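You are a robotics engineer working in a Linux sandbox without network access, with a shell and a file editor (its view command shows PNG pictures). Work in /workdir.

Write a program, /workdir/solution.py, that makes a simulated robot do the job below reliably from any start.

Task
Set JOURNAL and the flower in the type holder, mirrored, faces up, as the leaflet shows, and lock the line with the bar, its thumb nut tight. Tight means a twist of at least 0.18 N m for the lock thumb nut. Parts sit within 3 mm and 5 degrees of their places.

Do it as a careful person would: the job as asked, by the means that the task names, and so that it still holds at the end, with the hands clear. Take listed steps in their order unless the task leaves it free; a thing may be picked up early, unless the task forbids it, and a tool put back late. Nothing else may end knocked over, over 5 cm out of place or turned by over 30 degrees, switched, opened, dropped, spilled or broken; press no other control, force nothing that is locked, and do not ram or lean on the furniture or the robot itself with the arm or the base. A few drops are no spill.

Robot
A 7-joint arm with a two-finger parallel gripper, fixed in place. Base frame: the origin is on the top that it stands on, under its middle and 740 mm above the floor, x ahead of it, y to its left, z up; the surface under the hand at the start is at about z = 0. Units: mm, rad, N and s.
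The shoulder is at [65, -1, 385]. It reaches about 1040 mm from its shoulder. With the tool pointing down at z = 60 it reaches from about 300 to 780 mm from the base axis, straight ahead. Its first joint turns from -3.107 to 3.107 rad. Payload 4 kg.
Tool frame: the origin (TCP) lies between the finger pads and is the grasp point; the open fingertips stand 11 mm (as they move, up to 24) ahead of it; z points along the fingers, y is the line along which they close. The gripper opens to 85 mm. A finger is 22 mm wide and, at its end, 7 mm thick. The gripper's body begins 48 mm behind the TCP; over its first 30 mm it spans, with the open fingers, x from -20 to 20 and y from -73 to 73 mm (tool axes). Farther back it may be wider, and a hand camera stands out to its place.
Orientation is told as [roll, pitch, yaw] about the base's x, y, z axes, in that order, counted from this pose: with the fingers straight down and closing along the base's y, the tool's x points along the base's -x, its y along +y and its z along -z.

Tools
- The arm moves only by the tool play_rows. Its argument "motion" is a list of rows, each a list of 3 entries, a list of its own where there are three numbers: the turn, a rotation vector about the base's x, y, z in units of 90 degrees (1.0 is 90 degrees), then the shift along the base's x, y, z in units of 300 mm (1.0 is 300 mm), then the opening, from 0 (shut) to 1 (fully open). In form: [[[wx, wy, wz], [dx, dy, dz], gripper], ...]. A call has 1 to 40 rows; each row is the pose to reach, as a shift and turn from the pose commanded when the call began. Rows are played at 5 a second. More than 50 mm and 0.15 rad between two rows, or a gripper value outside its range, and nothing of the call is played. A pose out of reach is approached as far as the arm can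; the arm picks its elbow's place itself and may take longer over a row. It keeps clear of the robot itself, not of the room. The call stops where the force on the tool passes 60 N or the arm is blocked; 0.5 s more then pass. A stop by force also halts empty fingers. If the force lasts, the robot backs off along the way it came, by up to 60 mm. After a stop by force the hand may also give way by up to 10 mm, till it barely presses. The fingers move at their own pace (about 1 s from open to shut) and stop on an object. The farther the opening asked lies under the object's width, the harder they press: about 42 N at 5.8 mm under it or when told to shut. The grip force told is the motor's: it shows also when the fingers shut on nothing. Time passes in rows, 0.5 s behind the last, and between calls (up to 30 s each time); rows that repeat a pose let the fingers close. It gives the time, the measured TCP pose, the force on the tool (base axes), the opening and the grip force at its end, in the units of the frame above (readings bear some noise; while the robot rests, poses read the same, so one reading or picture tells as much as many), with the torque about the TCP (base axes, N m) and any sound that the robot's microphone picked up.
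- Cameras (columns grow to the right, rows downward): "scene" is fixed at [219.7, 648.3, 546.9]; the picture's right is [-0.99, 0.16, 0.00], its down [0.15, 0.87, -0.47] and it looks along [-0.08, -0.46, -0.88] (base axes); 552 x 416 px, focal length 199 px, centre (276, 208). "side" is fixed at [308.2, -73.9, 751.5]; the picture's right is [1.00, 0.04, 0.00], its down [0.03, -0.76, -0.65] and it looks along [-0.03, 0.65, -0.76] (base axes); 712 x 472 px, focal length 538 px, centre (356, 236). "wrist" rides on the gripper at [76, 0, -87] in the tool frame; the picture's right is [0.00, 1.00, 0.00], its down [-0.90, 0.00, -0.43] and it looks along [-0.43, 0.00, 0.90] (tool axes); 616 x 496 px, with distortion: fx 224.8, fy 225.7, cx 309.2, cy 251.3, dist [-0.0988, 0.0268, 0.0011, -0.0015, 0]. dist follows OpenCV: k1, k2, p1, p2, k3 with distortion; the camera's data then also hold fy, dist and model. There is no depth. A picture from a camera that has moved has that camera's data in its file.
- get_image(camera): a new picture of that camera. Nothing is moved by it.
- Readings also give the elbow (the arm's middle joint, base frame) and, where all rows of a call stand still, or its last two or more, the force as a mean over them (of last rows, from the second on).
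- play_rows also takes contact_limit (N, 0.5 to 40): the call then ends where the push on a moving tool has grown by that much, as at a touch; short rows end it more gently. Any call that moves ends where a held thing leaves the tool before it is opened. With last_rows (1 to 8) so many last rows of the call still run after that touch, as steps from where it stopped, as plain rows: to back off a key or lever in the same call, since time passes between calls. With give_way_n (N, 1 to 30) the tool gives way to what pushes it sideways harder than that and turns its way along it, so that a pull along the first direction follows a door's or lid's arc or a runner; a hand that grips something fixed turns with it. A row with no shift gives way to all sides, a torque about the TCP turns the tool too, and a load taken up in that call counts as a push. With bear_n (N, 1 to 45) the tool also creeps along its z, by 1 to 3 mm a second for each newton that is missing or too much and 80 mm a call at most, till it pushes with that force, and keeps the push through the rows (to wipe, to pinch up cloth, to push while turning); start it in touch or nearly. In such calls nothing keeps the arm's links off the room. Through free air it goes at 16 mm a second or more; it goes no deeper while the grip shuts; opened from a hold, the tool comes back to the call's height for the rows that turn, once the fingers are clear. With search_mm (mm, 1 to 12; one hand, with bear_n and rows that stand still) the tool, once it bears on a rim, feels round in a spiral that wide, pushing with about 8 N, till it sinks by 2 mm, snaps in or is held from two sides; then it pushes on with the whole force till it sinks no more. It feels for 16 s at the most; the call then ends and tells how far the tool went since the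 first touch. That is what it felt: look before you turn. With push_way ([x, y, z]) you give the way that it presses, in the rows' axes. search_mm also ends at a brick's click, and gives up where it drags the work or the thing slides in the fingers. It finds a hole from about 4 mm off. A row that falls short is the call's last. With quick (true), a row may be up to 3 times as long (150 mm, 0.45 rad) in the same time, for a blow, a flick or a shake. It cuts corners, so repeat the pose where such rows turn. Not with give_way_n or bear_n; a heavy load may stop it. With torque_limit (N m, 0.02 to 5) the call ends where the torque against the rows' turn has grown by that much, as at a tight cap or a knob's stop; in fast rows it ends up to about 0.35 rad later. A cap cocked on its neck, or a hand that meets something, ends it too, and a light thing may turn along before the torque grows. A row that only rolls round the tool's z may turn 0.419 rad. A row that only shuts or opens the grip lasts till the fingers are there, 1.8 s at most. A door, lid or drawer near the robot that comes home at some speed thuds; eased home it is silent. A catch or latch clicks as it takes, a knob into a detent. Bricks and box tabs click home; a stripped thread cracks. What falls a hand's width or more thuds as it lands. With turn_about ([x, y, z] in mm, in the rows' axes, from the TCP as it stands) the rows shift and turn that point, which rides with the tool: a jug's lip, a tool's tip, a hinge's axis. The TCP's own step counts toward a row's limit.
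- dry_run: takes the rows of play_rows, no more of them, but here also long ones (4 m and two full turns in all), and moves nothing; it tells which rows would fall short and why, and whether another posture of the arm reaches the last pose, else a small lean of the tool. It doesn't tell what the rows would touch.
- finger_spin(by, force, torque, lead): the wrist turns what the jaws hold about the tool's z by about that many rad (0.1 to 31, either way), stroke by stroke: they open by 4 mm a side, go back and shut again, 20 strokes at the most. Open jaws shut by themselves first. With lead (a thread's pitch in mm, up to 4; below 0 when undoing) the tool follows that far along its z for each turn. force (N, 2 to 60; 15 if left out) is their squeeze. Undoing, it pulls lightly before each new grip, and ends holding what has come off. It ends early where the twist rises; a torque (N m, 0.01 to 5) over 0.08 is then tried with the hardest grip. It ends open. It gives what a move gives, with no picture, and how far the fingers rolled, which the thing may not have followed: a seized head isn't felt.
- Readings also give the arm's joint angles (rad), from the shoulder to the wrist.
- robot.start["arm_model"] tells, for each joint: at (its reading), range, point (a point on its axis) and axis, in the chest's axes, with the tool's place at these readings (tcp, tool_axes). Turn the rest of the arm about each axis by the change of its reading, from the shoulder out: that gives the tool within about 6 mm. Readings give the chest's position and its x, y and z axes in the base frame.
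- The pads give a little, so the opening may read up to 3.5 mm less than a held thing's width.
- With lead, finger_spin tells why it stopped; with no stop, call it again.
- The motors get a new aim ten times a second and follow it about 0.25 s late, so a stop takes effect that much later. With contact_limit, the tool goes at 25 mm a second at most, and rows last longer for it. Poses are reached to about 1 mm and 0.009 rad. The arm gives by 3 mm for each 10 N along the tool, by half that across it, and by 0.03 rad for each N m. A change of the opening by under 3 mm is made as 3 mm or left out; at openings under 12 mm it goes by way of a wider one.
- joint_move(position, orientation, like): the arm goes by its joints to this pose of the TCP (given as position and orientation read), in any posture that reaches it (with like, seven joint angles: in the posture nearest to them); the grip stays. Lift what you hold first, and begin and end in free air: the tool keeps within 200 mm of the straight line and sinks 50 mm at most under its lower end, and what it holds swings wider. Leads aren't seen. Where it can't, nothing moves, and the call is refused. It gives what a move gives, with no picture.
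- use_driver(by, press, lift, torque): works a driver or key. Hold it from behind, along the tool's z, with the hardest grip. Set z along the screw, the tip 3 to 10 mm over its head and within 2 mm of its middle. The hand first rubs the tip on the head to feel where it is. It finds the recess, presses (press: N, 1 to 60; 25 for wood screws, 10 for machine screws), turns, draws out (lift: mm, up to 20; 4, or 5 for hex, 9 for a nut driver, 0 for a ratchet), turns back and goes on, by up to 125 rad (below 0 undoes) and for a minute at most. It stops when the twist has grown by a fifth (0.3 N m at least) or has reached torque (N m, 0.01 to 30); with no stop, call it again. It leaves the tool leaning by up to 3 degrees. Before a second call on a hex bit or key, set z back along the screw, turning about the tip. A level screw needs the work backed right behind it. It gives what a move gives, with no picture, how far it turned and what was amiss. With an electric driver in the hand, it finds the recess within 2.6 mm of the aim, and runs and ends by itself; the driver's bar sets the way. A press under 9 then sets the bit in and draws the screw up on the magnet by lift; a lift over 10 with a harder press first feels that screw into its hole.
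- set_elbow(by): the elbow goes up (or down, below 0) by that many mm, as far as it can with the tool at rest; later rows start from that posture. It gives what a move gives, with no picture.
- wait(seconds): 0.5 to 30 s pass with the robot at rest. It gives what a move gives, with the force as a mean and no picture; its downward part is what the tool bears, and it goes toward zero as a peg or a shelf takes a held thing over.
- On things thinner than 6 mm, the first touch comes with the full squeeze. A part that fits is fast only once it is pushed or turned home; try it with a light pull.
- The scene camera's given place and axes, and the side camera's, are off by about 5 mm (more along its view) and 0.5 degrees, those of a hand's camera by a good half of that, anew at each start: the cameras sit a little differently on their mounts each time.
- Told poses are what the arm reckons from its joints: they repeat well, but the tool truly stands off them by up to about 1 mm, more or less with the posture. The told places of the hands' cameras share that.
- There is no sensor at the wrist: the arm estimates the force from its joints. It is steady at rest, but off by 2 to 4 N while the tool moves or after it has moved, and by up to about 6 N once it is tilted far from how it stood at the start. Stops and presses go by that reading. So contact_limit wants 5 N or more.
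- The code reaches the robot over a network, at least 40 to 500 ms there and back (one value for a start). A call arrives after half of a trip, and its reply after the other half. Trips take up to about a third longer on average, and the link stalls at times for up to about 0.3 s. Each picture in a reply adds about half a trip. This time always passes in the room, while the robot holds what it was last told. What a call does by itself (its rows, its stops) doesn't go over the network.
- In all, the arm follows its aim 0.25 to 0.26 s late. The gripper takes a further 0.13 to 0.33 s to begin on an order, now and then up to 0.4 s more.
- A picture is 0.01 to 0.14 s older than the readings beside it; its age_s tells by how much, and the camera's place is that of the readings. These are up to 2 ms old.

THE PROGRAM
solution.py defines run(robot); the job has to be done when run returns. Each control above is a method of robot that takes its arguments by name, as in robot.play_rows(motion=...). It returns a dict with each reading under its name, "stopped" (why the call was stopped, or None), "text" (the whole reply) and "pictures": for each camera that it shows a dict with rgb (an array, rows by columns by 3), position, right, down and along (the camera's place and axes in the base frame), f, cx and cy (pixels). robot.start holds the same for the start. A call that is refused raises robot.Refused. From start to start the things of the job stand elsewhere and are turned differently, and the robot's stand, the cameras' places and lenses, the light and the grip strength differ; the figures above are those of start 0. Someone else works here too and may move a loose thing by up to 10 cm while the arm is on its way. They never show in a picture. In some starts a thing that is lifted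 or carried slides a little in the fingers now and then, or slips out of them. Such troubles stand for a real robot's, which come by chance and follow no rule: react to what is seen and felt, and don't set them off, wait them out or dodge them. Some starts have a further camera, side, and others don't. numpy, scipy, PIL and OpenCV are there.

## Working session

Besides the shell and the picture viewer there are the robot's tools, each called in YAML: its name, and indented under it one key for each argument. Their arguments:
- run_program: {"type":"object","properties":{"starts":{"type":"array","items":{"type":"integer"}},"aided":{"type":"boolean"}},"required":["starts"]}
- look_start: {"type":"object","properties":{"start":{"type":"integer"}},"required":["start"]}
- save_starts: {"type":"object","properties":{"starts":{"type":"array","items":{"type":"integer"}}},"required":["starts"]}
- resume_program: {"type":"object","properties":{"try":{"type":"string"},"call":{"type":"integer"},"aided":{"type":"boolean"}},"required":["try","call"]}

Start 0 reads:
time_s: 0.0
position: [132.6, 444.6, 317.9]
orientation: [0.002, 0.0, 0.0]
wrist_force: [0.0, 0.0, 0.0]
torque: [0.0, 0.0, 0.0]
opening: 85.2
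gripper_force: 0.1
joint angles: [1.347, 0.419, -0.084, 1.625, 0.038, 1.098, 1.7]
elbow: [102.9, 165.0, 769.8]
chest position: [0.1, 0.0, 384.9]
chest axes: [[1.0, 0.0, 0.0], [0.0, 1.0, 0.0], [0.0, 0.0, 1.0]]
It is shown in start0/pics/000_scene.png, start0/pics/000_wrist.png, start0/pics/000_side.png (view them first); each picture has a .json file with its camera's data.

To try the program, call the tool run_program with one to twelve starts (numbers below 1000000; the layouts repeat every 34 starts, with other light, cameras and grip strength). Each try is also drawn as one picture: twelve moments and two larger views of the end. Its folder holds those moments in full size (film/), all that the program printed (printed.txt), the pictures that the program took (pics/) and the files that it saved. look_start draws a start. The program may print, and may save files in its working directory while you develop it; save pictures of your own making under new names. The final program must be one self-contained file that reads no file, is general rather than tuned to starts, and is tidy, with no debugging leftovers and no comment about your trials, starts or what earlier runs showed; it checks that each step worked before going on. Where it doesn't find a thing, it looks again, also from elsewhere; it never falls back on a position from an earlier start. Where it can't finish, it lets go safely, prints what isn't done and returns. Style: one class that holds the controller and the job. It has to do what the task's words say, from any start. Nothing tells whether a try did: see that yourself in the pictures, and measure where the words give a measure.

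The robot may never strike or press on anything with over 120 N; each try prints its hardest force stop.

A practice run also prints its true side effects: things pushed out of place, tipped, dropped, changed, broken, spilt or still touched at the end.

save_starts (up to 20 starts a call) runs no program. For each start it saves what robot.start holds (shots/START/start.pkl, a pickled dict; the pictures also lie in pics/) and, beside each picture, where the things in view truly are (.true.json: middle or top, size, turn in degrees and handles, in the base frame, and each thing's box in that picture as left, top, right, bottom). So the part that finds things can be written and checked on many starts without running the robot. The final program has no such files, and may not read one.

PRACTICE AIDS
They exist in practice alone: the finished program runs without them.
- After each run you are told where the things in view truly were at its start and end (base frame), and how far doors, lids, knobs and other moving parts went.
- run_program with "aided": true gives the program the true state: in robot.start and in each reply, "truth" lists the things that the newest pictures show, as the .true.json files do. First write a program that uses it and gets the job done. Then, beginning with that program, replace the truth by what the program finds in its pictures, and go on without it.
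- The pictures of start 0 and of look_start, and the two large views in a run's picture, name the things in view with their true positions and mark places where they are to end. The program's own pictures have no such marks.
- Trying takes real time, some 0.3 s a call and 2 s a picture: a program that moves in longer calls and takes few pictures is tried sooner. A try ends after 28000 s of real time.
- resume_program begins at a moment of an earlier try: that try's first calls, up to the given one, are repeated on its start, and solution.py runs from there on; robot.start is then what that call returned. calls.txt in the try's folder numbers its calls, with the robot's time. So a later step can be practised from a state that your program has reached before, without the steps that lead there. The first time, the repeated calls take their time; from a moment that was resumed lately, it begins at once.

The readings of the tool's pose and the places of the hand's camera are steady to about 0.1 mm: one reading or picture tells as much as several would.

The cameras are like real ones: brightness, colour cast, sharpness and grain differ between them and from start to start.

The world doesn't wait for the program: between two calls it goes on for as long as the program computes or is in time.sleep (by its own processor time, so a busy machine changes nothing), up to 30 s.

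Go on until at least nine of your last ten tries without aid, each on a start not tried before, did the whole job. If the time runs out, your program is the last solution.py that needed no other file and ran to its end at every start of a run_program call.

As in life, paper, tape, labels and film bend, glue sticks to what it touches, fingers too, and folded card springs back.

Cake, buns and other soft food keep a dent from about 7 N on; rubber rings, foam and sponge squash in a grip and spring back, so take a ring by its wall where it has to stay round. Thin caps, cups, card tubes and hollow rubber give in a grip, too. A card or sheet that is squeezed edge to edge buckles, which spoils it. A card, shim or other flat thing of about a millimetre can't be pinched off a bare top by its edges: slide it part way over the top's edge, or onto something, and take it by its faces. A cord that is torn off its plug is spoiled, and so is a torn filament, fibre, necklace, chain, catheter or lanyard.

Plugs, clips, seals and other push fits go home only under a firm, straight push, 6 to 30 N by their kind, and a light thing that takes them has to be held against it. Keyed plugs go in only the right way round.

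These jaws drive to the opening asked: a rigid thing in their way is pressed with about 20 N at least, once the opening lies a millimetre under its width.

```bash
cd /workdir; ls -laR . | head -50; for f in start0/pics/*.json; do echo $f; cat $f; echo; done; nproc; free -g; python3 -c "import cv2, scipy, numpy, sys; print(cv2.__version__, scipy.__version__, numpy.__version__, sys.version)"
```

```text
.:
total 16
drwxr-xr-x  4 agent agent 4096 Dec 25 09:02 .
drwxr-xr-x 22 root  root  4096 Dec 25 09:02 ..
drwxr-xr-x  2 agent agent 4096 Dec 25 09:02 pics
drwxr-xr-x  3 agent agent 4096 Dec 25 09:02 start0

./pics:
total 8
drwxr-xr-x 2 agent agent 4096 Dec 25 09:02 .
drwxr-xr-x 4 agent agent 4096 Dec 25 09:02 ..

./start0:
total 12
drwxr-xr-x 3 agent agent 4096 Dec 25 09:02 .
drwxr-xr-x 4 agent agent 4096 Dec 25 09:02 ..
drwxr-xr-x 2 agent agent 4096 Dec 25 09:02 pics

./start0/pics:
total 1276
drwxr-xr-x 2 agent agent   4096 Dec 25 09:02 .
drwxr-xr-x 3 agent agent   4096 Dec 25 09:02 ..
-rw-r--r-- 1 agent agent    195 Jan  1  1970 000_scene.json
-rw-r--r-- 1 agent agent 327551 Jan  1  1970 000_scene.png
-rw-r--r-- 1 agent agent    193 Jan  1  1970 000_side.json
-rw-r--r-- 1 agent agent 473959 Jan  1  1970 000_side.png
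-rw-r--r-- 1 agent agent    268 Jan  1  1970 000_wrist.json
-rw-r--r-- 1 agent agent 480641 Jan  1  1970 000_wrist.png
start0/pics/000_scene.json
{"position": [219.7, 648.3, 546.9], "right": [-0.9864, 0.1642, 0.0], "down": [0.1452, 0.8724, -0.4668], "along": [-0.0767, -0.4605, -0.8844], "f": 199.2, "cx": 276.0, "cy": 208.0, "age_s": 0.105}
start0/pics/000_side.json
{"position": [308.2, -73.9, 751.5], "right": [0.9991, 0.0429, 0.0], "down": [0.0325, -0.7562, -0.6535], "along": [-0.028, 0.6529, -0.7569], "f": 538.4, "cx": 356.0, "cy": 236.0, "age_s": 0.111}
start0/pics/000_wrist.json
{"position": [55.9, 444.1, 404.9], "right": [0.0004, 1.0, 0.0035], "down": [0.9027, -0.002, 0.4303], "along": [0.4303, 0.003, -0.9027], "f": 224.8, "cx": 309.2, "cy": 251.3, "fy": 225.7, "dist": [-0.0988, 0.0268, 0.0011, -0.0015, 0], "model": "radial", "age_s": 0.041}
2
               total        used        free      shared  buff/cache   available
Mem:               3           0           3           0           0           3
Swap:              0           0           0
4.12.0 1.16.1 2.3.5 3.13.15 (main, Aug  5 2026, 12:25:43) [GCC 15.3.0]
```

View /workdir/start0/pics/000_scene.png

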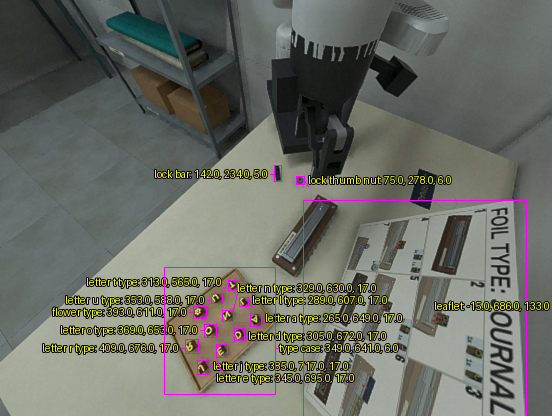

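View /workdir/start0/pics/000_wrist.png

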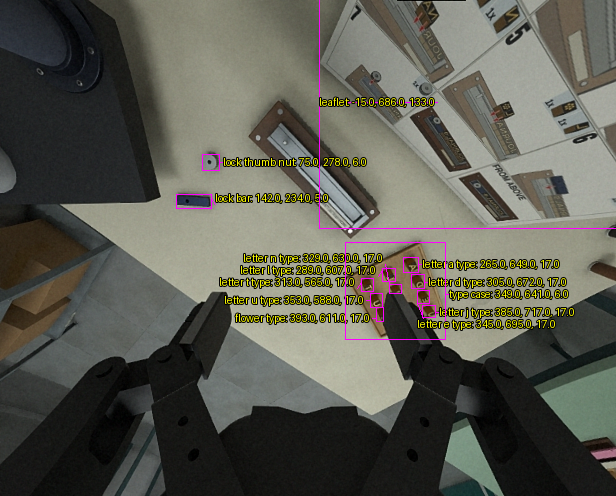

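View /workdir/start0/pics/000_side.png

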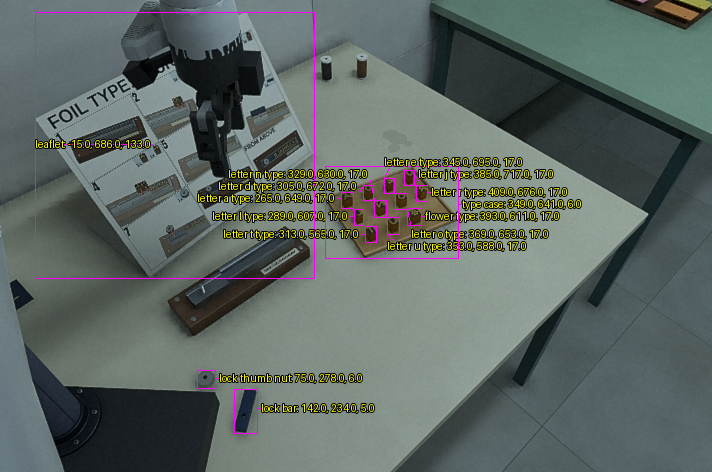

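save_starts:
  starts: [0,1,2,3,4,5,6,7,8,9,10,11,12,13,14,15,16,17,18,19]

```text
shots/0: start.pkl, pics/000_scene.true.json, pics/000_wrist.true.json, pics/000_side.true.json
shots/1: start.pkl, pics/000_scene.true.json, pics/000_wrist.true.json, pics/000_side.true.json
shots/2: start.pkl, pics/000_scene.true.json, pics/000_wrist.true.json, pics/000_side.true.json
shots/3: start.pkl, pics/000_scene.true.json, pics/000_wrist.true.json, pics/000_side.true.json
shots/4: start.pkl, pics/000_scene.true.json, pics/000_wrist.true.json, pics/000_side.true.json
shots/5: start.pkl, pics/000_scene.true.json, pics/000_wrist.true.json, pics/000_side.true.json
shots/6: start.pkl, pics/000_scene.true.json, pics/000_wrist.true.json, pics/000_side.true.json
shots/7: start.pkl, pics/000_scene.true.json, pics/000_wrist.true.json, pics/000_side.true.json
shots/8: start.pkl, pics/000_scene.true.json, pics/000_wrist.true.json, pics/000_side.true.json
shots/9: start.pkl, pics/000_scene.true.json, pics/000_wrist.true.json, pics/000_side.true.json
shots/10: start.pkl, pics/000_scene.true.json, pics/000_wrist.true.json, pics/000_side.true.json
shots/11: start.pkl, pics/000_scene.true.json, pics/000_wrist.true.json, pics/000_side.true.json
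shots/12: start.pkl, pics/000_scene.true.json, pics/000_wrist.true.json, pics/000_side.true.json
shots/13: start.pkl, pics/000_scene.true.json, pics/000_wrist.true.json, pics/000_side.true.json
shots/14: start.pkl, pics/000_scene.true.json, pics/000_wrist.true.json, pics/000_side.true.json
shots/15: start.pkl, pics/000_scene.true.json, pics/000_wrist.true.json, pics/000_side.true.json
shots/16: start.pkl, pics/000_scene.true.json, pics/000_wrist.true.json, pics/000_side.true.json
shots/17: start.pkl, pics/000_scene.true.json, pics/000_wrist.true.json, pics/000_side.true.json
shots/18: start.pkl, pics/000_scene.true.json, pics/000_wrist.true.json, pics/000_side.true.json
shots/19: start.pkl, pics/000_scene.true.json, pics/000_wrist.true.json, pics/000_side.true.json
```

save_starts:
  starts: [20,21,22,23,24,25,26,27,28,29,30,31,32,33]

```text
shots/20: start.pkl, pics/000_scene.true.json, pics/000_wrist.true.json, pics/000_side.true.json
shots/21: start.pkl, pics/000_scene.true.json, pics/000_wrist.true.json, pics/000_side.true.json
shots/22: start.pkl, pics/000_scene.true.json, pics/000_wrist.true.json, pics/000_side.true.json
shots/23: start.pkl, pics/000_scene.true.json, pics/000_wrist.true.json, pics/000_side.true.json
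shots/24: start.pkl, pics/000_scene.true.json, pics/000_wrist.true.json, pics/000_side.true.json
shots/25: start.pkl, pics/000_scene.true.json, pics/000_wrist.true.json, pics/000_side.true.json
shots/26: start.pkl, pics/000_scene.true.json, pics/000_wrist.true.json, pics/000_side.true.json
shots/27: start.pkl, pics/000_scene.true.json, pics/000_wrist.true.json, pics/000_side.true.json
shots/28: start.pkl, pics/000_scene.true.json, pics/000_wrist.true.json, pics/000_side.true.json
shots/29: start.pkl, pics/000_scene.true.json, pics/000_wrist.true.json, pics/000_side.true.json
shots/30: start.pkl, pics/000_scene.true.json, pics/000_wrist.true.json, pics/000_side.true.json
shots/31: start.pkl, pics/000_scene.true.json, pics/000_wrist.true.json, pics/000_side.true.json
shots/32: start.pkl, pics/000_scene.true.json, pics/000_wrist.true.json, pics/000_side.true.json
shots/33: start.pkl, pics/000_scene.true.json, pics/000_wrist.true.json, pics/000_side.true.json
```

```bash
cd /workdir; ls -R shots/0; cat shots/0/pics/000_side.true.json; echo; python3 -c "
import pickle
d=pickle.load(open('shots/0/start.pkl','rb'))
for k,v in d.items():
    if k=='pictures':
        for c,p in v.items(): print(c,{a:(b if a!='rgb' else b.shape) for a,b in p.items()})
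    else: print(k,v)
"
```

```text
shots/0:
pics
start.pkl

shots/0/pics:
000_scene.json
000_scene.png
000_scene.true.json
000_side.json
000_side.png
000_side.true.json
000_wrist.json
000_wrist.png
000_wrist.true.json
{"time_s": 0.0, "things": [{"name": "letter j type", "centre": [385.0, 717.0, 17.0], "size": [11.0, 17.0, 23.0], "yaw": 30.0, "tilt": 0, "foot_top_z": [5.0, 28.0], "box": [404, 170, 414, 185]}, {"name": "letter o type", "centre": [369.0, 653.0, 17.0], "size": [17.0, 17.0, 23.0], "yaw": 30.0, "tilt": 0, "foot_top_z": [5.0, 28.0], "box": [395, 193, 407, 209]}, {"name": "letter u type", "centre": [353.0, 588.0, 17.0], "size": [15.0, 17.0, 23.0], "yaw": 30.0, "tilt": 0, "foot_top_z": [5.0, 28.0], "box": [387, 217, 399, 234]}, {"name": "letter r type", "centre": [409.0, 676.0, 17.0], "size": [14.0, 17.0, 23.0], "yaw": 30.0, "tilt": 0, "foot_top_z": [5.0, 28.0], "box": [416, 185, 427, 201]}, {"name": "letter n type", "centre": [329.0, 630.0, 17.0], "size": [16.0, 17.0, 23.0], "yaw": 30.0, "tilt": 0, "foot_top_z": [5.0, 28.0], "box": [374, 200, 386, 217]}, {"name": "letter a type", "centre": [265.0, 649.0, 17.0], "size": [18.0, 17.0, 23.0], "yaw": 30.0, "tilt": 0, "foot_top_z": [5.0, 28.0], "box": [341, 192, 353, 208]}, {"name": "letter l type", "centre": [289.0, 607.0, 17.0], "size": [12.0, 17.0, 23.0], "yaw": 30.0, "tilt": 0, "foot_top_z": [5.0, 28.0], "box": [354, 209, 363, 225]}, {"name": "flower type", "centre": [393.0, 611.0, 17.0], "size": [19.0, 17.0, 23.0], "yaw": 30.0, "tilt": 0, "foot_top_z": [5.0, 28.0], "box": [407, 208, 421, 225]}, {"name": "lock bar", "centre": [142.0, 234.0, 5.0], "size": [60.0, 17.0, 9.0], "yaw": 85.0, "tilt": 0, "foot_top_z": [0.0, 9.0], "box": [234, 389, 257, 433]}, {"name": "lock thumb nut", "centre": [75.0, 278.0, 6.0], "size":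 [25.0, 25.0, 12.0], "yaw": 124.0, "tilt": 0, "foot_top_z": [0.0, 12.0], "box": [197, 370, 215, 388]}, {"name": "leaflet", "centre": [-15.0, 686.0, 133.0], "size": [420.0, 193.0, 265.0], "yaw": 53.0, "tilt": 0, "foot_top_z": [0.0, 265.0], "box": [35, 12, 314, 278]}, {"name": "letter t type", "centre": [313.0, 565.0, 17.0], "size": [13.0, 17.0, 23.0], "yaw": 30.0, "tilt": 0, "foot_top_z": [5.0, 28.0], "box": [365, 226, 376, 242]}, {"name": "letter d type", "centre": [305.0, 672.0, 17.0], "size": [14.0, 17.0, 23.0], "yaw": 30.0, "tilt": 0, "foot_top_z": [5.0, 28.0], "box": [363, 185, 373, 200]}, {"name": "type case", "centre": [349.0, 641.0, 6.0], "size": [200.0, 165.0, 11.0], "yaw": 30.0, "tilt": 0, "foot_top_z": [0.0, 11.0], "box": [325, 166, 458, 258]}, {"name": "letter e type", "centre": [345.0, 695.0, 17.0], "size": [13.0, 17.0, 23.0], "yaw": 30.0, "tilt": 0, "foot_top_z": [5.0, 28.0], "box": [384, 178, 394, 193]}]}
stopped None
text time_s: 0.0
position: [132.6, 444.6, 317.9]
orientation: [0.002, 0.0, 0.0]
wrist_force: [0.0, 0.0, 0.0]
torque: [0.0, 0.0, 0.0]
opening: 85.2
gripper_force: 0.1
joint angles: [1.347, 0.419, -0.084, 1.625, 0.038, 1.098, 1.7]
elbow: [102.9, 165.0, 769.8]
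chest position: [0.1, 0.0, 384.9]
chest axes: [[1.0, 0.0, 0.0], [0.0, 1.0, 0.0], [0.0, 0.0, 1.0]]
time_s 0.0
position [132.6, 444.6, 317.9]
orientation [0.002, 0.0, 0.0]
wrist_force [0.0, 0.0, 0.0]
torque [0.0, 0.0, 0.0]
opening 85.2
gripper_force 0.1
joint angles [1.347, 0.419, -0.084, 1.625, 0.038, 1.098, 1.7]
elbow [102.9, 165.0, 769.8]
chest position [0.1, 0.0, 384.9]
chest axes [[1.0, 0.0, 0.0], [0.0, 1.0, 0.0], [0.0, 0.0, 1.0]]
scene {'position': array([219.7, 648.3, 546.9]), 'right': array([-0.9864,  0.1642,  0.    ]), 'down': array([ 0.1452,  0.8724, -0.4668]), 'along': array([-0.0767, -0.4605, -0.8844]), 'f': 199.2, 'cx': 276.0, 'cy': 208.0, 'age_s': 0.105, 'rgb': (416, 552, 3)}
wrist {'position': array([ 55.9, 444.1, 404.9]), 'right': array([4.0e-04, 1.0e+00, 3.5e-03]), 'down': array([ 0.9027, -0.002 ,  0.4303]), 'along': array([ 0.4303,  0.003 , -0.9027]), 'f': 224.8, 'cx': 309.2, 'cy': 251.3, 'fy': 225.7, 'dist': array([-0.0988,  0.0268,  0.0011, -0.0015,  0.    ]), 'model': 'radial', 'age_s': 0.041, 'rgb': (496, 616, 3)}
side {'position': array([308.2, -73.9, 751.5]), 'right': array([0.9991, 0.0429, 0.    ]), 'down': array([ 0.0325, -0.7562, -0.6535]), 'along': array([-0.028 ,  0.6529, -0.7569]), 'f': 538.4, 'cx': 356.0, 'cy': 236.0, 'age_s': 0.111, 'rgb': (472, 712, 3)}
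arm_model {'at': [1.34757, 0.41818, -0.08395, 1.6242, 0.03875, 1.09834, 1.69908], 'range': [[-3.05433, 3.05433], [-2.19911, 2.19911], [-3.05433, 3.05433], [0.03491, 2.53073], [-3.05433, 3.05433], [-2.04204, 2.04204], [-3.05433, 3.05433]], 'point': [[60.0, 0.0, -128.3], [65.2, -1.2, 0.0], [90.4, 80.7, 192.3], [103.0, 164.9, 384.8], [120.6, 350.2, 290.6], [132.6, 443.8, 242.6], [132.5, 444.3, 75.2]], 'axis': [[0.0, 0.0, 1.0], [-0.9752, 0.2213, 0.0], [-0.0899, -0.396, -0.9139], [-0.9887, 0.1458, 0.0341], [-0.1148, -0.8842, 0.4528], [-0.9917, 0.1285, -0.0004], [-0.0008, -0.0025, 1.0]], 'slides': [False, False, False, False, False, False, False], 'tcp': [132.6, 444.7, -66.9], 'tool_axes': [[-1.0, 0.0005, -0.0007], [0.0005, 1.0, 0.0025], [0.0008, 0.0025, -1.0]]}
```

```bash
cd /workdir; mkdir -p v; python3 -c "
import pickle,cv2,numpy as np,json
d=pickle.load(open('shots/0/start.pkl','rb'))
for c,p in d['pictures'].items():
    cv2.imwrite(f'v/s0_{c}.png',cv2.resize(p['rgb'][...,::-1],None,fx=2.4,fy=2.4,interpolation=cv2.INTER_CUBIC))
for s in range(34):
    d=pickle.load(open(f'shots/{s}/start.pkl','rb'))
    T={}
    for c in d['pictures']:
        for t in json.load(open(f'shots/{s}/pics/000_{c}.true.json'))['things']: T[t['name']]=t
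    print(s,d['position'],d['orientation'],list(d['pictures']), [ (c,p['rgb'].shape[:2],p['f']) for c,p in d['pictures'].items()])
    print('   ',[(n,T[n]['centre'],T[n]['yaw']) for n in T if 'letter' not in n and 'flower' not in n])
    print('   ',[(n.split()[1],T[n]['size'][0]) for n in T if 'letter' in n])
"
```

```text
0 [132.6, 444.6, 317.9] [0.002, 0.0, 0.0] ['scene', 'wrist', 'side'] [('scene', (416, 552), 199.2), ('wrist', (496, 616), 224.8), ('side', (472, 712), 538.4)]
    [('lock bar', [142.0, 234.0, 5.0], 85.0), ('lock thumb nut', [75.0, 278.0, 6.0], 124.0), ('leaflet', [-15.0, 686.0, 133.0], 53.0), ('type case', [349.0, 641.0, 6.0], 30.0)]
    [('j', 11.0), ('o', 17.0), ('u', 15.0), ('r', 14.0), ('n', 16.0), ('a', 18.0), ('l', 12.0), ('t', 13.0), ('d', 14.0), ('e', 13.0)]
1 [544.4, 195.6, 291.7] [0.0, 0.0, 0.0] ['scene', 'wrist', 'side'] [('scene', (416, 552), 247.3), ('wrist', (496, 616), 224.8), ('side', (472, 712), 648.4)]
    [('lock bar', [263.0, 191.0, 5.0], 122.0), ('lock thumb nut', [292.0, 285.0, 6.0], -11.0), ('type case', [718.0, 195.0, 6.0], -30.0), ('leaflet', [459.0, 457.0, 133.0], -7.0)]
    [('j', 11.0), ('o', 17.0), ('u', 15.0), ('r', 14.0), ('n', 16.0), ('a', 18.0), ('l', 12.0), ('t', 13.0), ('d', 14.0), ('e', 13.0)]
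2 [369.9, 249.0, 282.9] [0.0, 0.0, 0.0] ['scene', 'wrist', 'side'] [('scene', (416, 552), 267.6), ('wrist', (496, 616), 224.8), ('side', (472, 712), 579.8)]
    [('lock bar', [225.0, 294.0, 5.0], -67.0), ('lock thumb nut', [253.0, 37.0, 6.0], 86.0), ('leaflet', [499.0, 485.0, 133.0], 10.0), ('type case', [688.0, 174.0, 6.0], -15.0)]
    [('j', 11.0), ('o', 17.0), ('u', 15.0), ('r', 14.0), ('n', 16.0), ('a', 18.0), ('l', 12.0), ('t', 13.0), ('d', 14.0), ('e', 13.0)]
3 [355.4, 319.9, 262.1] [0.0, 0.0, 0.0] ['scene', 'wrist', 'side'] [('scene', (416, 552), 257.6), ('wrist', (496, 616), 224.8), ('side', (472, 712), 648.4)]
    [('lock bar', [460.0, 85.0, 5.0], 35.0), ('lock thumb nut', [519.0, 321.0, 6.0], -157.0), ('leaflet', [466.0, 537.0, 133.0], 3.0), ('foil proof board', [140.0, 486.0, 2.0], 6.0)]
    [('j', 11.0), ('o', 17.0), ('u', 15.0), ('r', 14.0), ('n', 16.0), ('a', 18.0), ('l', 12.0), ('t', 13.0), ('d', 14.0)]
4 [449.8, 162.3, 338.7] [-0.002, -0.004, 0.0] ['scene', 'wrist', 'side'] [('scene', (416, 552), 235.9), ('wrist', (496, 616), 224.8), ('side', (472, 712), 648.4)]
    [('lock bar', [355.0, 157.0, 5.0], -17.0), ('lock thumb nut', [303.0, 360.0, 6.0], 114.0), ('type case', [628.0, 186.0, 6.0], -29.0)]
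    [('j', 11.0), ('o', 17.0), ('u', 15.0), ('r', 14.0), ('n', 16.0), ('a', 18.0), ('l', 12.0), ('t', 13.0), ('d', 14.0), ('e', 13.0)]
5 [548.6, -65.8, 266.8] [0.0, 0.0, 0.0] ['scene', 'wrist', 'side'] [('scene', (416, 552), 266.6), ('wrist', (496, 616), 224.8), ('side', (472, 712), 589.1)]
    [('lock bar', [239.0, 218.0, 5.0], -116.0), ('lock thumb nut', [426.0, 274.0, 6.0], -16.0), ('type case', [769.0, 180.0, 6.0], -29.0)]
    [('j', 11.0), ('o', 17.0), ('u', 15.0), ('r', 14.0), ('n', 16.0), ('a', 18.0), ('l', 12.0), ('t', 13.0), ('d', 14.0)]
6 [523.7, -146.4, 306.7] [0.0, -0.002, 0.002] ['scene', 'wrist', 'side'] [('scene', (416, 552), 253.0), ('wrist', (496, 616), 224.8), ('side', (472, 712), 593.7)]
    [('lock bar', [375.0, 395.0, 5.0], 135.0), ('lock thumb nut', [171.0, 206.0, 6.0], -169.0)]
    [('j', 11.0), ('o', 17.0), ('u', 15.0), ('r', 14.0), ('n', 16.0), ('a', 18.0), ('l', 12.0), ('t', 13.0)]
7 [189.4, 492.5, 324.8] [0.0, 0.0, 0.0] ['scene', 'wrist', 'side'] [('scene', (416, 552), 234.7), ('wrist', (496, 616), 224.8), ('side', (472, 712), 648.4)]
    [('lock bar', [194.0, 326.0, 5.0], -140.0), ('lock thumb nut', [420.0, 180.0, 6.0], 142.0), ('foil proof board', [90.0, 486.0, 2.0], 6.0)]
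    [('j', 11.0), ('o', 17.0), ('u', 15.0), ('r', 14.0), ('n', 16.0), ('a', 18.0), ('l', 12.0)]
8 [172.1, 482.8, 272.1] [0.0, 0.0, 0.003] ['scene', 'wrist', 'side'] [('scene', (416, 552), 270.0), ('wrist', (496, 616), 224.8), ('side', (472, 712), 648.4)]
    [('lock bar', [419.0, 329.0, 5.0], -170.0), ('lock thumb nut', [346.0, 36.0, 6.0], -93.0), ('leaflet', [390.0, 531.0, 133.0], -4.0), ('foil proof board', [40.0, 436.0, 2.0], 6.0)]
    [('j', 11.0), ('o', 17.0), ('u', 15.0), ('r', 14.0), ('n', 16.0), ('a', 18.0), ('l', 12.0)]
9 [351.8, 360.8, 303.6] [0.002, -0.002, 0.002] ['scene', 'wrist', 'side'] [('scene', (416, 552), 257.7), ('wrist', (496, 616), 224.8), ('side', (472, 712), 648.4)]
    [('lock bar', [408.0, 336.0, 5.0], 9.0), ('lock thumb nut', [371.0, 112.0, 6.0], 67.0), ('leaflet', [378.0, 538.0, 133.0], 5.0), ('type case', [668.0, 264.0, 6.0], 34.0)]
    [('j', 11.0), ('o', 17.0), ('u', 15.0), ('r', 14.0), ('n', 16.0), ('a', 18.0), ('l', 12.0), ('d', 14.0), ('e', 13.0), ('t', 13.0)]
10 [435.6, 199.7, 318.1] [0.002, 0.0, 0.0] ['scene', 'wrist', 'side'] [('scene', (416, 552), 224.8), ('wrist', (496, 616), 224.8), ('side', (472, 712), 648.4)]
    [('lock bar', [224.0, 305.0, 5.0], -141.0), ('lock thumb nut', [530.0, 346.0, 6.0], -4.0), ('type case', [648.0, 130.0, 6.0], 32.0), ('leaflet', [528.0, 558.0, 133.0], -12.0)]
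    [('j', 11.0), ('o', 17.0), ('u', 15.0), ('r', 14.0), ('n', 16.0), ('a', 18.0), ('l', 12.0), ('d', 14.0), ('e', 13.0), ('t', 13.0)]
11 [449.3, 98.5, 370.1] [0.0, 0.0, 0.0] ['scene', 'wrist', 'side'] [('scene', (416, 552), 280.0), ('wrist', (496, 616), 224.8), ('side', (472, 712), 648.4)]
    [('lock bar', [359.0, 340.0, 5.0], -81.0), ('lock thumb nut', [244.0, 204.0, 6.0], -63.0)]
    [('j', 11.0), ('o', 17.0), ('u', 15.0), ('r', 14.0), ('n', 16.0), ('a', 18.0), ('l', 12.0)]
12 [378.2, 295.9, 344.9] [0.0, 0.0, 0.002] ['scene', 'wrist', 'side'] [('scene', (416, 552), 236.3), ('wrist', (496, 616), 224.8), ('side', (472, 712), 644.9)]
    [('lock bar', [328.0, 81.0, 5.0], 56.0), ('lock thumb nut', [291.0, 253.0, 6.0], -73.0), ('leaflet', [539.0, 492.0, 133.0], -10.0)]
    [('j', 11.0), ('o', 17.0), ('u', 15.0), ('r', 14.0), ('n', 16.0), ('a', 18.0), ('l', 12.0), ('d', 14.0), ('e', 13.0)]
13 [451.0, 194.7, 294.2] [0.002, 0.0, 0.002] ['scene', 'wrist', 'side'] [('scene', (416, 552), 225.6), ('wrist', (496, 616), 224.8), ('side', (472, 712), 578.8)]
    [('lock bar', [275.0, 313.0, 5.0], -46.0), ('lock thumb nut', [239.0, 51.0, 6.0], -1.0), ('leaflet', [544.0, 489.0, 133.0], -5.0), ('type case', [725.0, 137.0, 6.0], -36.0)]
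    [('j', 11.0), ('o', 17.0), ('u', 15.0), ('r', 14.0), ('n', 16.0), ('a', 18.0), ('l', 12.0), ('t', 13.0), ('d', 14.0), ('e', 13.0)]
14 [395.8, 269.5, 275.6] [0.0, 0.0, 0.002] ['scene', 'wrist', 'side'] [('scene', (416, 552), 247.4), ('wrist', (496, 616), 224.8), ('side', (472, 712), 526.0)]
    [('lock bar', [580.0, 442.0, 5.0], 62.0), ('lock thumb nut', [504.0, 255.0, 6.0], -47.0), ('type case', [419.0, -20.0, 6.0], -126.0)]
    [('j', 11.0), ('o', 17.0), ('u', 15.0), ('r', 14.0), ('n', 16.0), ('a', 18.0), ('l', 12.0), ('t', 13.0), ('d', 14.0), ('e', 13.0)]
15 [506.7, 70.8, 290.9] [0.0, 0.0, 0.0] ['scene', 'wrist', 'side'] [('scene', (416, 552), 212.1), ('wrist', (496, 616), 224.8), ('side', (472, 712), 648.4)]
    [('lock bar', [343.0, 350.0, 5.0], 77.0), ('lock thumb nut', [469.0, 385.0, 6.0], 122.0), ('type case', [581.0, 149.0, 6.0], 33.0)]
    [('j', 11.0), ('o', 17.0), ('u', 15.0), ('r', 14.0), ('n', 16.0), ('a', 18.0), ('l', 12.0), ('t', 13.0), ('d', 14.0), ('e', 13.0)]
16 [509.0, 190.4, 351.8] [0.0, 0.0, 0.0] ['scene', 'wrist', 'side'] [('scene', (416, 552), 260.8), ('wrist', (496, 616), 224.8), ('side', (472, 712), 631.8)]
    [('lock bar', [532.0, -135.0, 5.0], 48.0), ('lock thumb nut', [260.0, -91.0, 6.0], -42.0), ('leaflet', [677.0, 280.0, 133.0], 7.0)]
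    [('j', 11.0), ('o', 17.0), ('u', 15.0), ('r', 14.0), ('n', 16.0), ('a', 18.0), ('l', 12.0)]
17 [467.2, -105.4, 336.2] [0.0, 0.0, 0.0] ['scene', 'wrist', 'side'] [('scene', (416, 552), 278.9), ('wrist', (496, 616), 224.8), ('side', (472, 712), 594.0)]
    [('lock bar', [289.0, 300.0, 5.0], -121.0), ('lock thumb nut', [467.0, 325.0, 6.0], -73.0)]
    [('j', 11.0), ('o', 17.0), ('u', 15.0), ('r', 14.0), ('n', 16.0), ('a', 18.0), ('l', 12.0), ('t', 13.0)]
18 [350.3, 415.2, 335.4] [0.0, 0.0, 0.0] ['scene', 'wrist', 'side'] [('scene', (416, 552), 237.9), ('wrist', (496, 616), 224.8), ('side', (472, 712), 575.7)]
    [('lock bar', [397.0, 364.0, 5.0], 42.0), ('lock thumb nut', [186.0, 332.0, 6.0], 84.0), ('leaflet', [411.0, 527.0, 133.0], -3.0)]
    [('j', 11.0), ('o', 17.0), ('u', 15.0), ('r', 14.0), ('n', 16.0), ('a', 18.0), ('l', 12.0)]
19 [446.4, 297.0, 369.9] [0.0, 0.0, 0.0] ['scene', 'wrist', 'side'] [('scene', (416, 552), 229.0), ('wrist', (496, 616), 224.8), ('side', (472, 712), 600.3)]
    [('lock bar', [220.0, 321.0, 5.0], 75.0), ('lock thumb nut', [342.0, 74.0, 6.0], -50.0), ('leaflet', [536.0, 543.0, 133.0], -16.0)]
    [('j', 11.0), ('o', 17.0), ('u', 15.0), ('r', 14.0), ('n', 16.0), ('a', 18.0), ('l', 12.0), ('d', 14.0)]
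20 [452.3, 81.0, 367.9] [0.0, 0.002, 0.0] ['scene', 'wrist', 'side'] [('scene', (416, 552), 225.7), ('wrist', (496, 616), 224.8), ('side', (472, 712), 615.4)]
    [('lock bar', [473.0, 329.0, 5.0], 59.0), ('lock thumb nut', [391.0, 32.0, 6.0], 82.0)]
    [('j', 11.0), ('o', 17.0), ('u', 15.0), ('r', 14.0), ('n', 16.0), ('a', 18.0), ('l', 12.0), ('t', 13.0)]
21 [414.5, 194.9, 261.2] [0.0, -0.002, 0.0] ['scene', 'wrist', 'side'] [('scene', (416, 552), 264.9), ('wrist', (496, 616), 224.8), ('side', (472, 712), 605.4)]
    [('lock bar', [335.0, 73.0, 5.0], -53.0), ('lock thumb nut', [244.0, 72.0, 6.0], 130.0), ('leaflet', [529.0, 343.0, 133.0], -14.0), ('type case', [691.0, 23.0, 6.0], 27.0), ('foil proof board', [140.0, 386.0, 2.0], 6.0)]
    [('j', 11.0), ('o', 17.0), ('u', 15.0), ('r', 14.0), ('n', 16.0), ('a', 18.0), ('l', 12.0), ('d', 14.0), ('e', 13.0), ('t', 13.0)]
22 [506.2, -198.7, 370.7] [-0.002, -0.002, 0.002] ['scene', 'wrist', 'side'] [('scene', (416, 552), 209.6), ('wrist', (496, 616), 224.8), ('side', (472, 712), 631.4)]
    [('lock bar', [329.0, 65.0, 5.0], 177.0), ('lock thumb nut', [391.0, -11.0, 6.0], 5.0)]
    [('j', 11.0), ('o', 17.0), ('u', 15.0), ('r', 14.0), ('n', 16.0), ('a', 18.0), ('l', 12.0), ('t', 13.0)]
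23 [404.6, 168.6, 272.4] [0.0, 0.0, 0.0] ['scene', 'wrist', 'side'] [('scene', (416, 552), 237.4), ('wrist', (496, 616), 224.8), ('side', (472, 712), 648.4)]
    [('lock bar', [332.0, 411.0, 5.0], -166.0), ('lock thumb nut', [422.0, 111.0, 6.0], 139.0), ('type case', [733.0, 174.0, 6.0], 13.0)]
    [('j', 11.0), ('o', 17.0), ('u', 15.0), ('r', 14.0), ('n', 16.0), ('a', 18.0), ('l', 12.0), ('t', 13.0), ('d', 14.0), ('e', 13.0)]
24 [336.7, 426.9, 316.6] [0.002, -0.002, 0.002] ['scene', 'wrist', 'side'] [('scene', (416, 552), 210.1), ('wrist', (496, 616), 224.8), ('side', (472, 712), 600.2)]
    [('lock bar', [254.0, 152.0, 5.0], 39.0), ('lock thumb nut', [236.0, 371.0, 6.0], -9.0), ('leaflet', [425.0, 584.0, 133.0], 6.0), ('type case', [632.0, 297.0, 6.0], -10.0)]
    [('j', 11.0), ('o', 17.0), ('u', 15.0), ('r', 14.0), ('n', 16.0), ('a', 18.0), ('l', 12.0), ('t', 13.0), ('d', 14.0)]
25 [497.0, -220.1, 315.0] [0.0, 0.0, -0.001] ['scene', 'wrist', 'side'] [('scene', (416, 552), 228.9), ('wrist', (496, 616), 224.8), ('side', (472, 712), 648.4)]
    [('lock bar', [262.0, 247.0, 5.0], 163.0), ('lock thumb nut', [241.0, 343.0, 6.0], -164.0)]
    [('j', 11.0), ('o', 17.0), ('u', 15.0), ('r', 14.0), ('n', 16.0), ('a', 18.0), ('l', 12.0)]
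26 [466.4, 278.6, 334.9] [0.0, 0.0, 0.0] ['scene', 'wrist', 'side'] [('scene', (416, 552), 216.6), ('wrist', (496, 616), 224.8), ('side', (472, 712), 578.1)]
    [('lock bar', [286.0, 291.0, 5.0], 178.0), ('lock thumb nut', [411.0, 300.0, 6.0], -71.0), ('leaflet', [554.0, 448.0, 133.0], 4.0)]
    [('j', 11.0), ('o', 17.0), ('u', 15.0), ('r', 14.0), ('n', 16.0), ('a', 18.0), ('l', 12.0), ('d', 14.0), ('t', 13.0), ('e', 13.0)]
27 [507.7, 193.2, 292.9] [0.0, 0.0, 0.0] ['scene', 'wrist', 'side'] [('scene', (416, 552), 256.0), ('wrist', (496, 616), 224.8), ('side', (472, 712), 589.3)]
    [('lock bar', [366.0, 30.0, 5.0], 125.0), ('lock thumb nut', [372.0, 287.0, 6.0], -65.0), ('leaflet', [530.0, 452.0, 133.0], -5.0), ('type case', [730.0, 38.0, 6.0], -34.0)]
    [('j', 11.0), ('o', 17.0), ('u', 15.0), ('r', 14.0), ('n', 16.0), ('a', 18.0), ('l', 12.0), ('t', 13.0), ('d', 14.0), ('e', 13.0)]
28 [508.9, 191.3, 333.4] [0.0, 0.0, 0.0] ['scene', 'wrist', 'side'] [('scene', (416, 552), 276.6), ('wrist', (496, 616), 224.8), ('side', (472, 712), 612.1)]
    [('lock bar', [446.0, 381.0, 5.0], -39.0), ('lock thumb nut', [160.0, 99.0, 6.0], -90.0), ('type case', [695.0, 321.0, 6.0], -1.0), ('leaflet', [433.0, 553.0, 133.0], -5.0)]
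    [('j', 11.0), ('o', 17.0), ('u', 15.0), ('r', 14.0), ('n', 16.0), ('a', 18.0), ('l', 12.0), ('t', 13.0), ('d', 14.0), ('e', 13.0)]
29 [544.3, 4.8, 267.8] [0.002, -0.001, -0.002] ['scene', 'wrist', 'side'] [('scene', (416, 552), 218.0), ('wrist', (496, 616), 224.8), ('side', (472, 712), 603.3)]
    [('lock bar', [367.0, 307.0, 5.0], 161.0), ('lock thumb nut', [447.0, 110.0, 6.0], 26.0), ('type case', [688.0, 182.0, 6.0], 13.0)]
    [('j', 11.0), ('o', 17.0), ('u', 15.0), ('r', 14.0), ('n', 16.0), ('a', 18.0), ('l', 12.0), ('t', 13.0), ('d', 14.0), ('e', 13.0)]
30 [449.5, 95.5, 369.9] [0.0, 0.0, 0.0] ['scene', 'wrist', 'side'] [('scene', (416, 552), 258.7), ('wrist', (496, 616), 224.8), ('side', (472, 712), 648.4)]
    [('lock bar', [227.0, 408.0, 5.0], 116.0), ('lock thumb nut', [264.0, 300.0, 6.0], 84.0), ('type case', [636.0, 162.0, 6.0], -4.0)]
    [('j', 11.0), ('o', 17.0), ('u', 15.0), ('r', 14.0), ('n', 16.0), ('a', 18.0), ('l', 12.0), ('t', 13.0), ('d', 14.0), ('e', 13.0)]
31 [363.6, 357.0, 359.0] [0.0, 0.0, 0.0] ['scene', 'wrist', 'side'] [('scene', (416, 552), 270.2), ('wrist', (496, 616), 224.8), ('side', (472, 712), 569.0)]
    [('lock bar', [240.0, 256.0, 5.0], -67.0), ('lock thumb nut', [189.0, 143.0, 6.0], 103.0), ('leaflet', [362.0, 480.0, 133.0], 5.0)]
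    [('j', 11.0), ('o', 17.0), ('u', 15.0), ('r', 14.0), ('n', 16.0), ('a', 18.0), ('l', 12.0), ('d', 14.0), ('t', 13.0)]
32 [276.6, 367.6, 338.6] [0.0, 0.0, 0.0] ['scene', 'wrist', 'side'] [('scene', (416, 552), 232.6), ('wrist', (496, 616), 224.8), ('side', (472, 712), 646.1)]
    [('lock bar', [309.0, 341.0, 5.0], -60.0), ('lock thumb nut', [315.0, 133.0, 6.0], -39.0), ('leaflet', [505.0, 501.0, 133.0], 2.0), ('foil proof board', [90.0, 436.0, 2.0], 6.0)]
    [('j', 11.0), ('o', 17.0), ('u', 15.0), ('r', 14.0), ('n', 16.0), ('a', 18.0), ('l', 12.0)]
33 [319.5, -370.2, 332.3] [0.002, 0.0, 0.002] ['scene', 'wrist', 'side'] [('scene', (416, 552), 205.7), ('wrist', (496, 616), 224.8), ('side', (472, 712), 628.4)]
    [('lock bar', [157.0, -212.0, 5.0], 139.0), ('lock thumb nut', [394.0, -344.0, 6.0], 78.0), ('leaflet', [568.0, -505.0, 133.0], -91.0)]
    [('j', 11.0), ('o', 17.0), ('u', 15.0), ('r', 14.0), ('n', 16.0), ('a', 18.0), ('l', 12.0), ('t', 13.0), ('d', 14.0)]
```

View /workdir/v/s0_side.png

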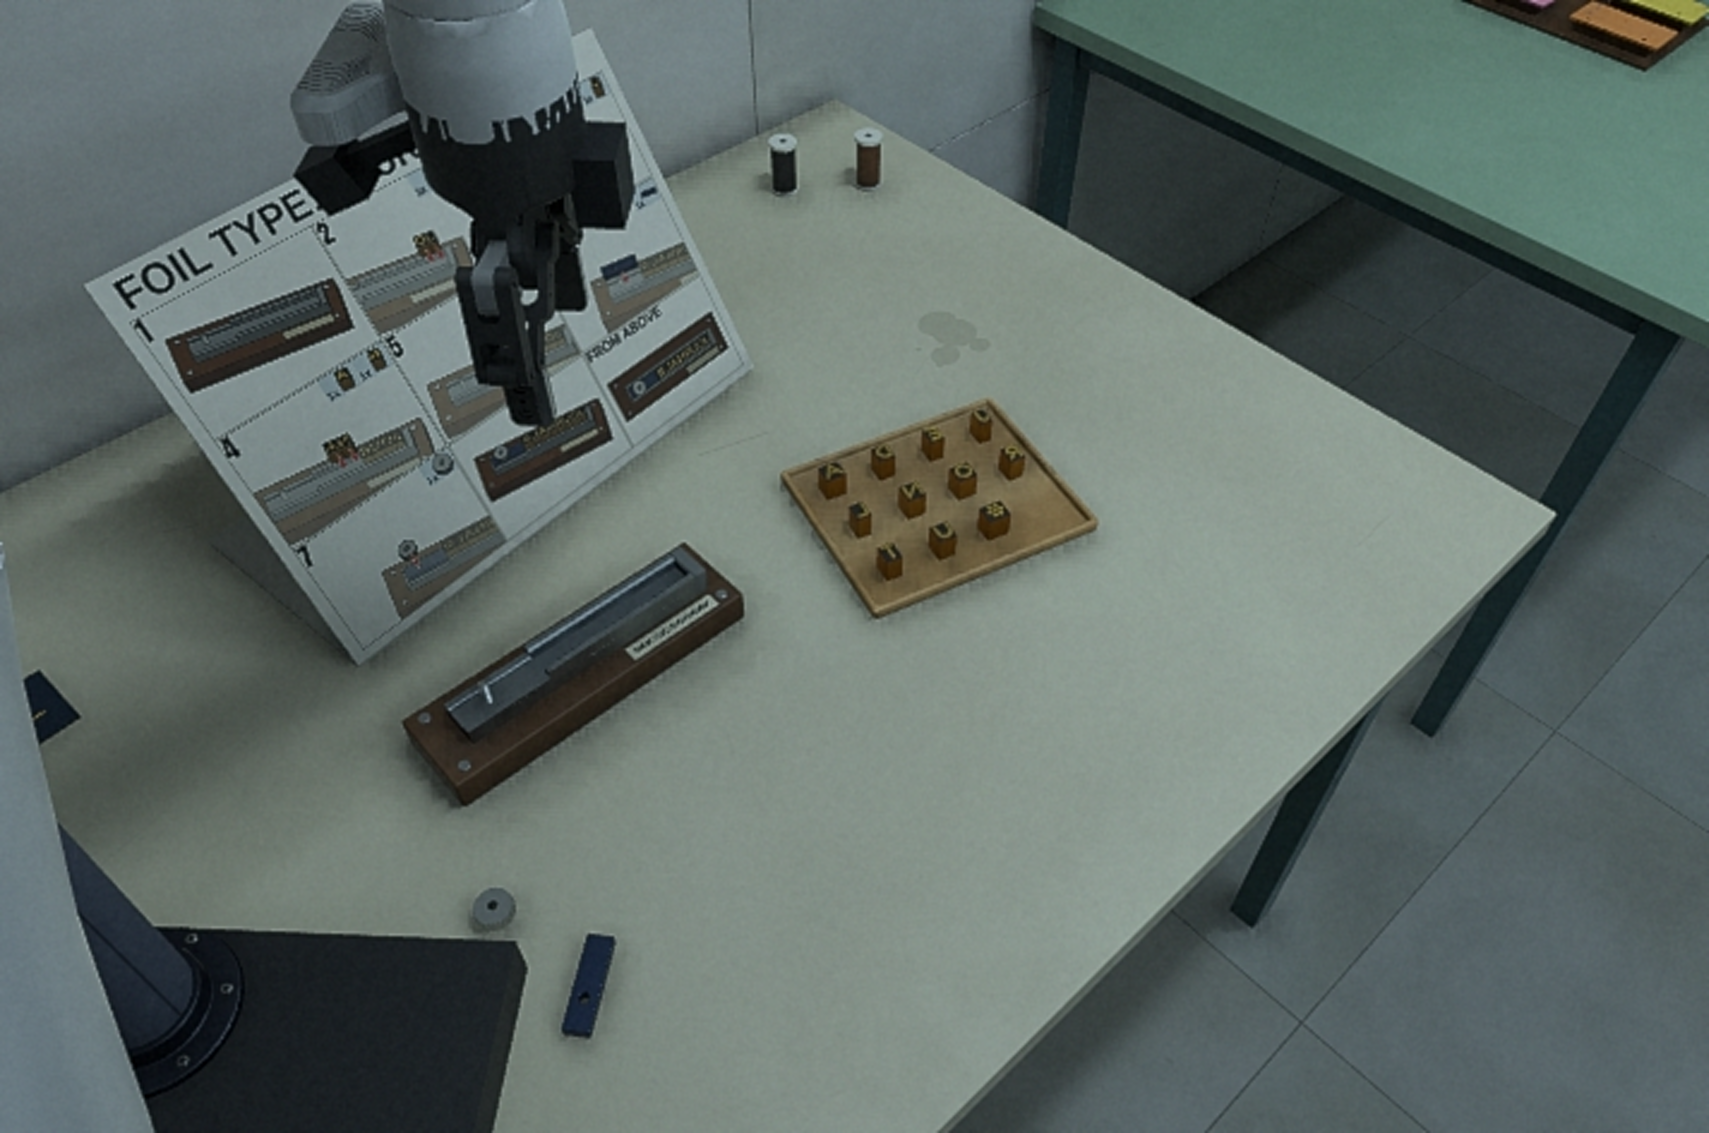

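View /workdir/v/s0_wrist.png

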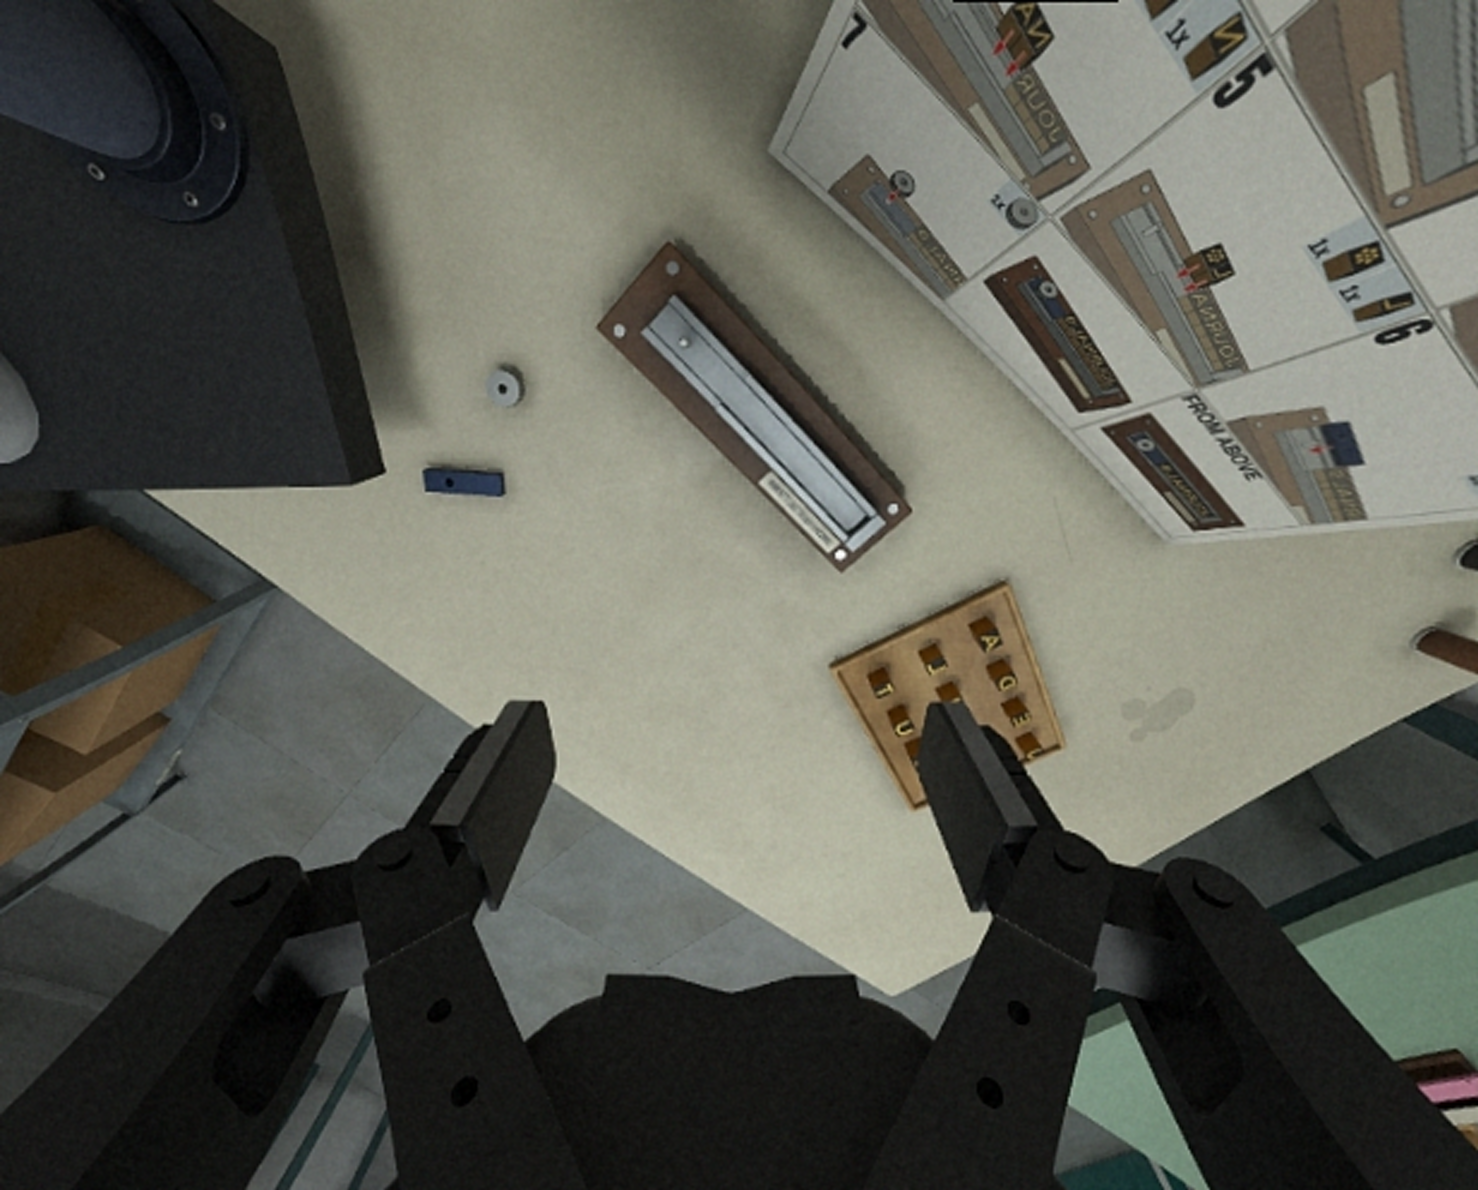

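```bash
cd /workdir; cat > mont.py <<'E'
import pickle,cv2,numpy as np,sys
def mont(ims,cols):
    h=max(i.shape[0] for i in ims); w=max(i.shape[1] for i in ims)
    rows=(len(ims)+cols-1)//cols
    M=np.zeros((rows*h,cols*w,3),np.uint8)
    for k,i in enumerate(ims):
        M[k//cols*h:k//cols*h+i.shape[0],k%cols*w:k%cols*w+i.shape[1]]=i
    return M
if __name__=='__main__':
  for cam in ['side','scene','wrist']:
    for g in range(4):
        ims=[]
        for s in range(g*9,min(34,g*9+9)):
            d=pickle.load(open(f'shots/{s}/start.pkl','rb'))
            im=d['pictures'][cam]['rgb'][...,::-1].copy()
            cv2.putText(im,str(s),(5,25),0,0.9,(0,255,255),2)
            ims.append(im)
        cv2.imwrite(f'v/m_{cam}{g}.jpg',mont(ims,3),[1,92])
E
python3 mont.py
```

```text
(no output)
```

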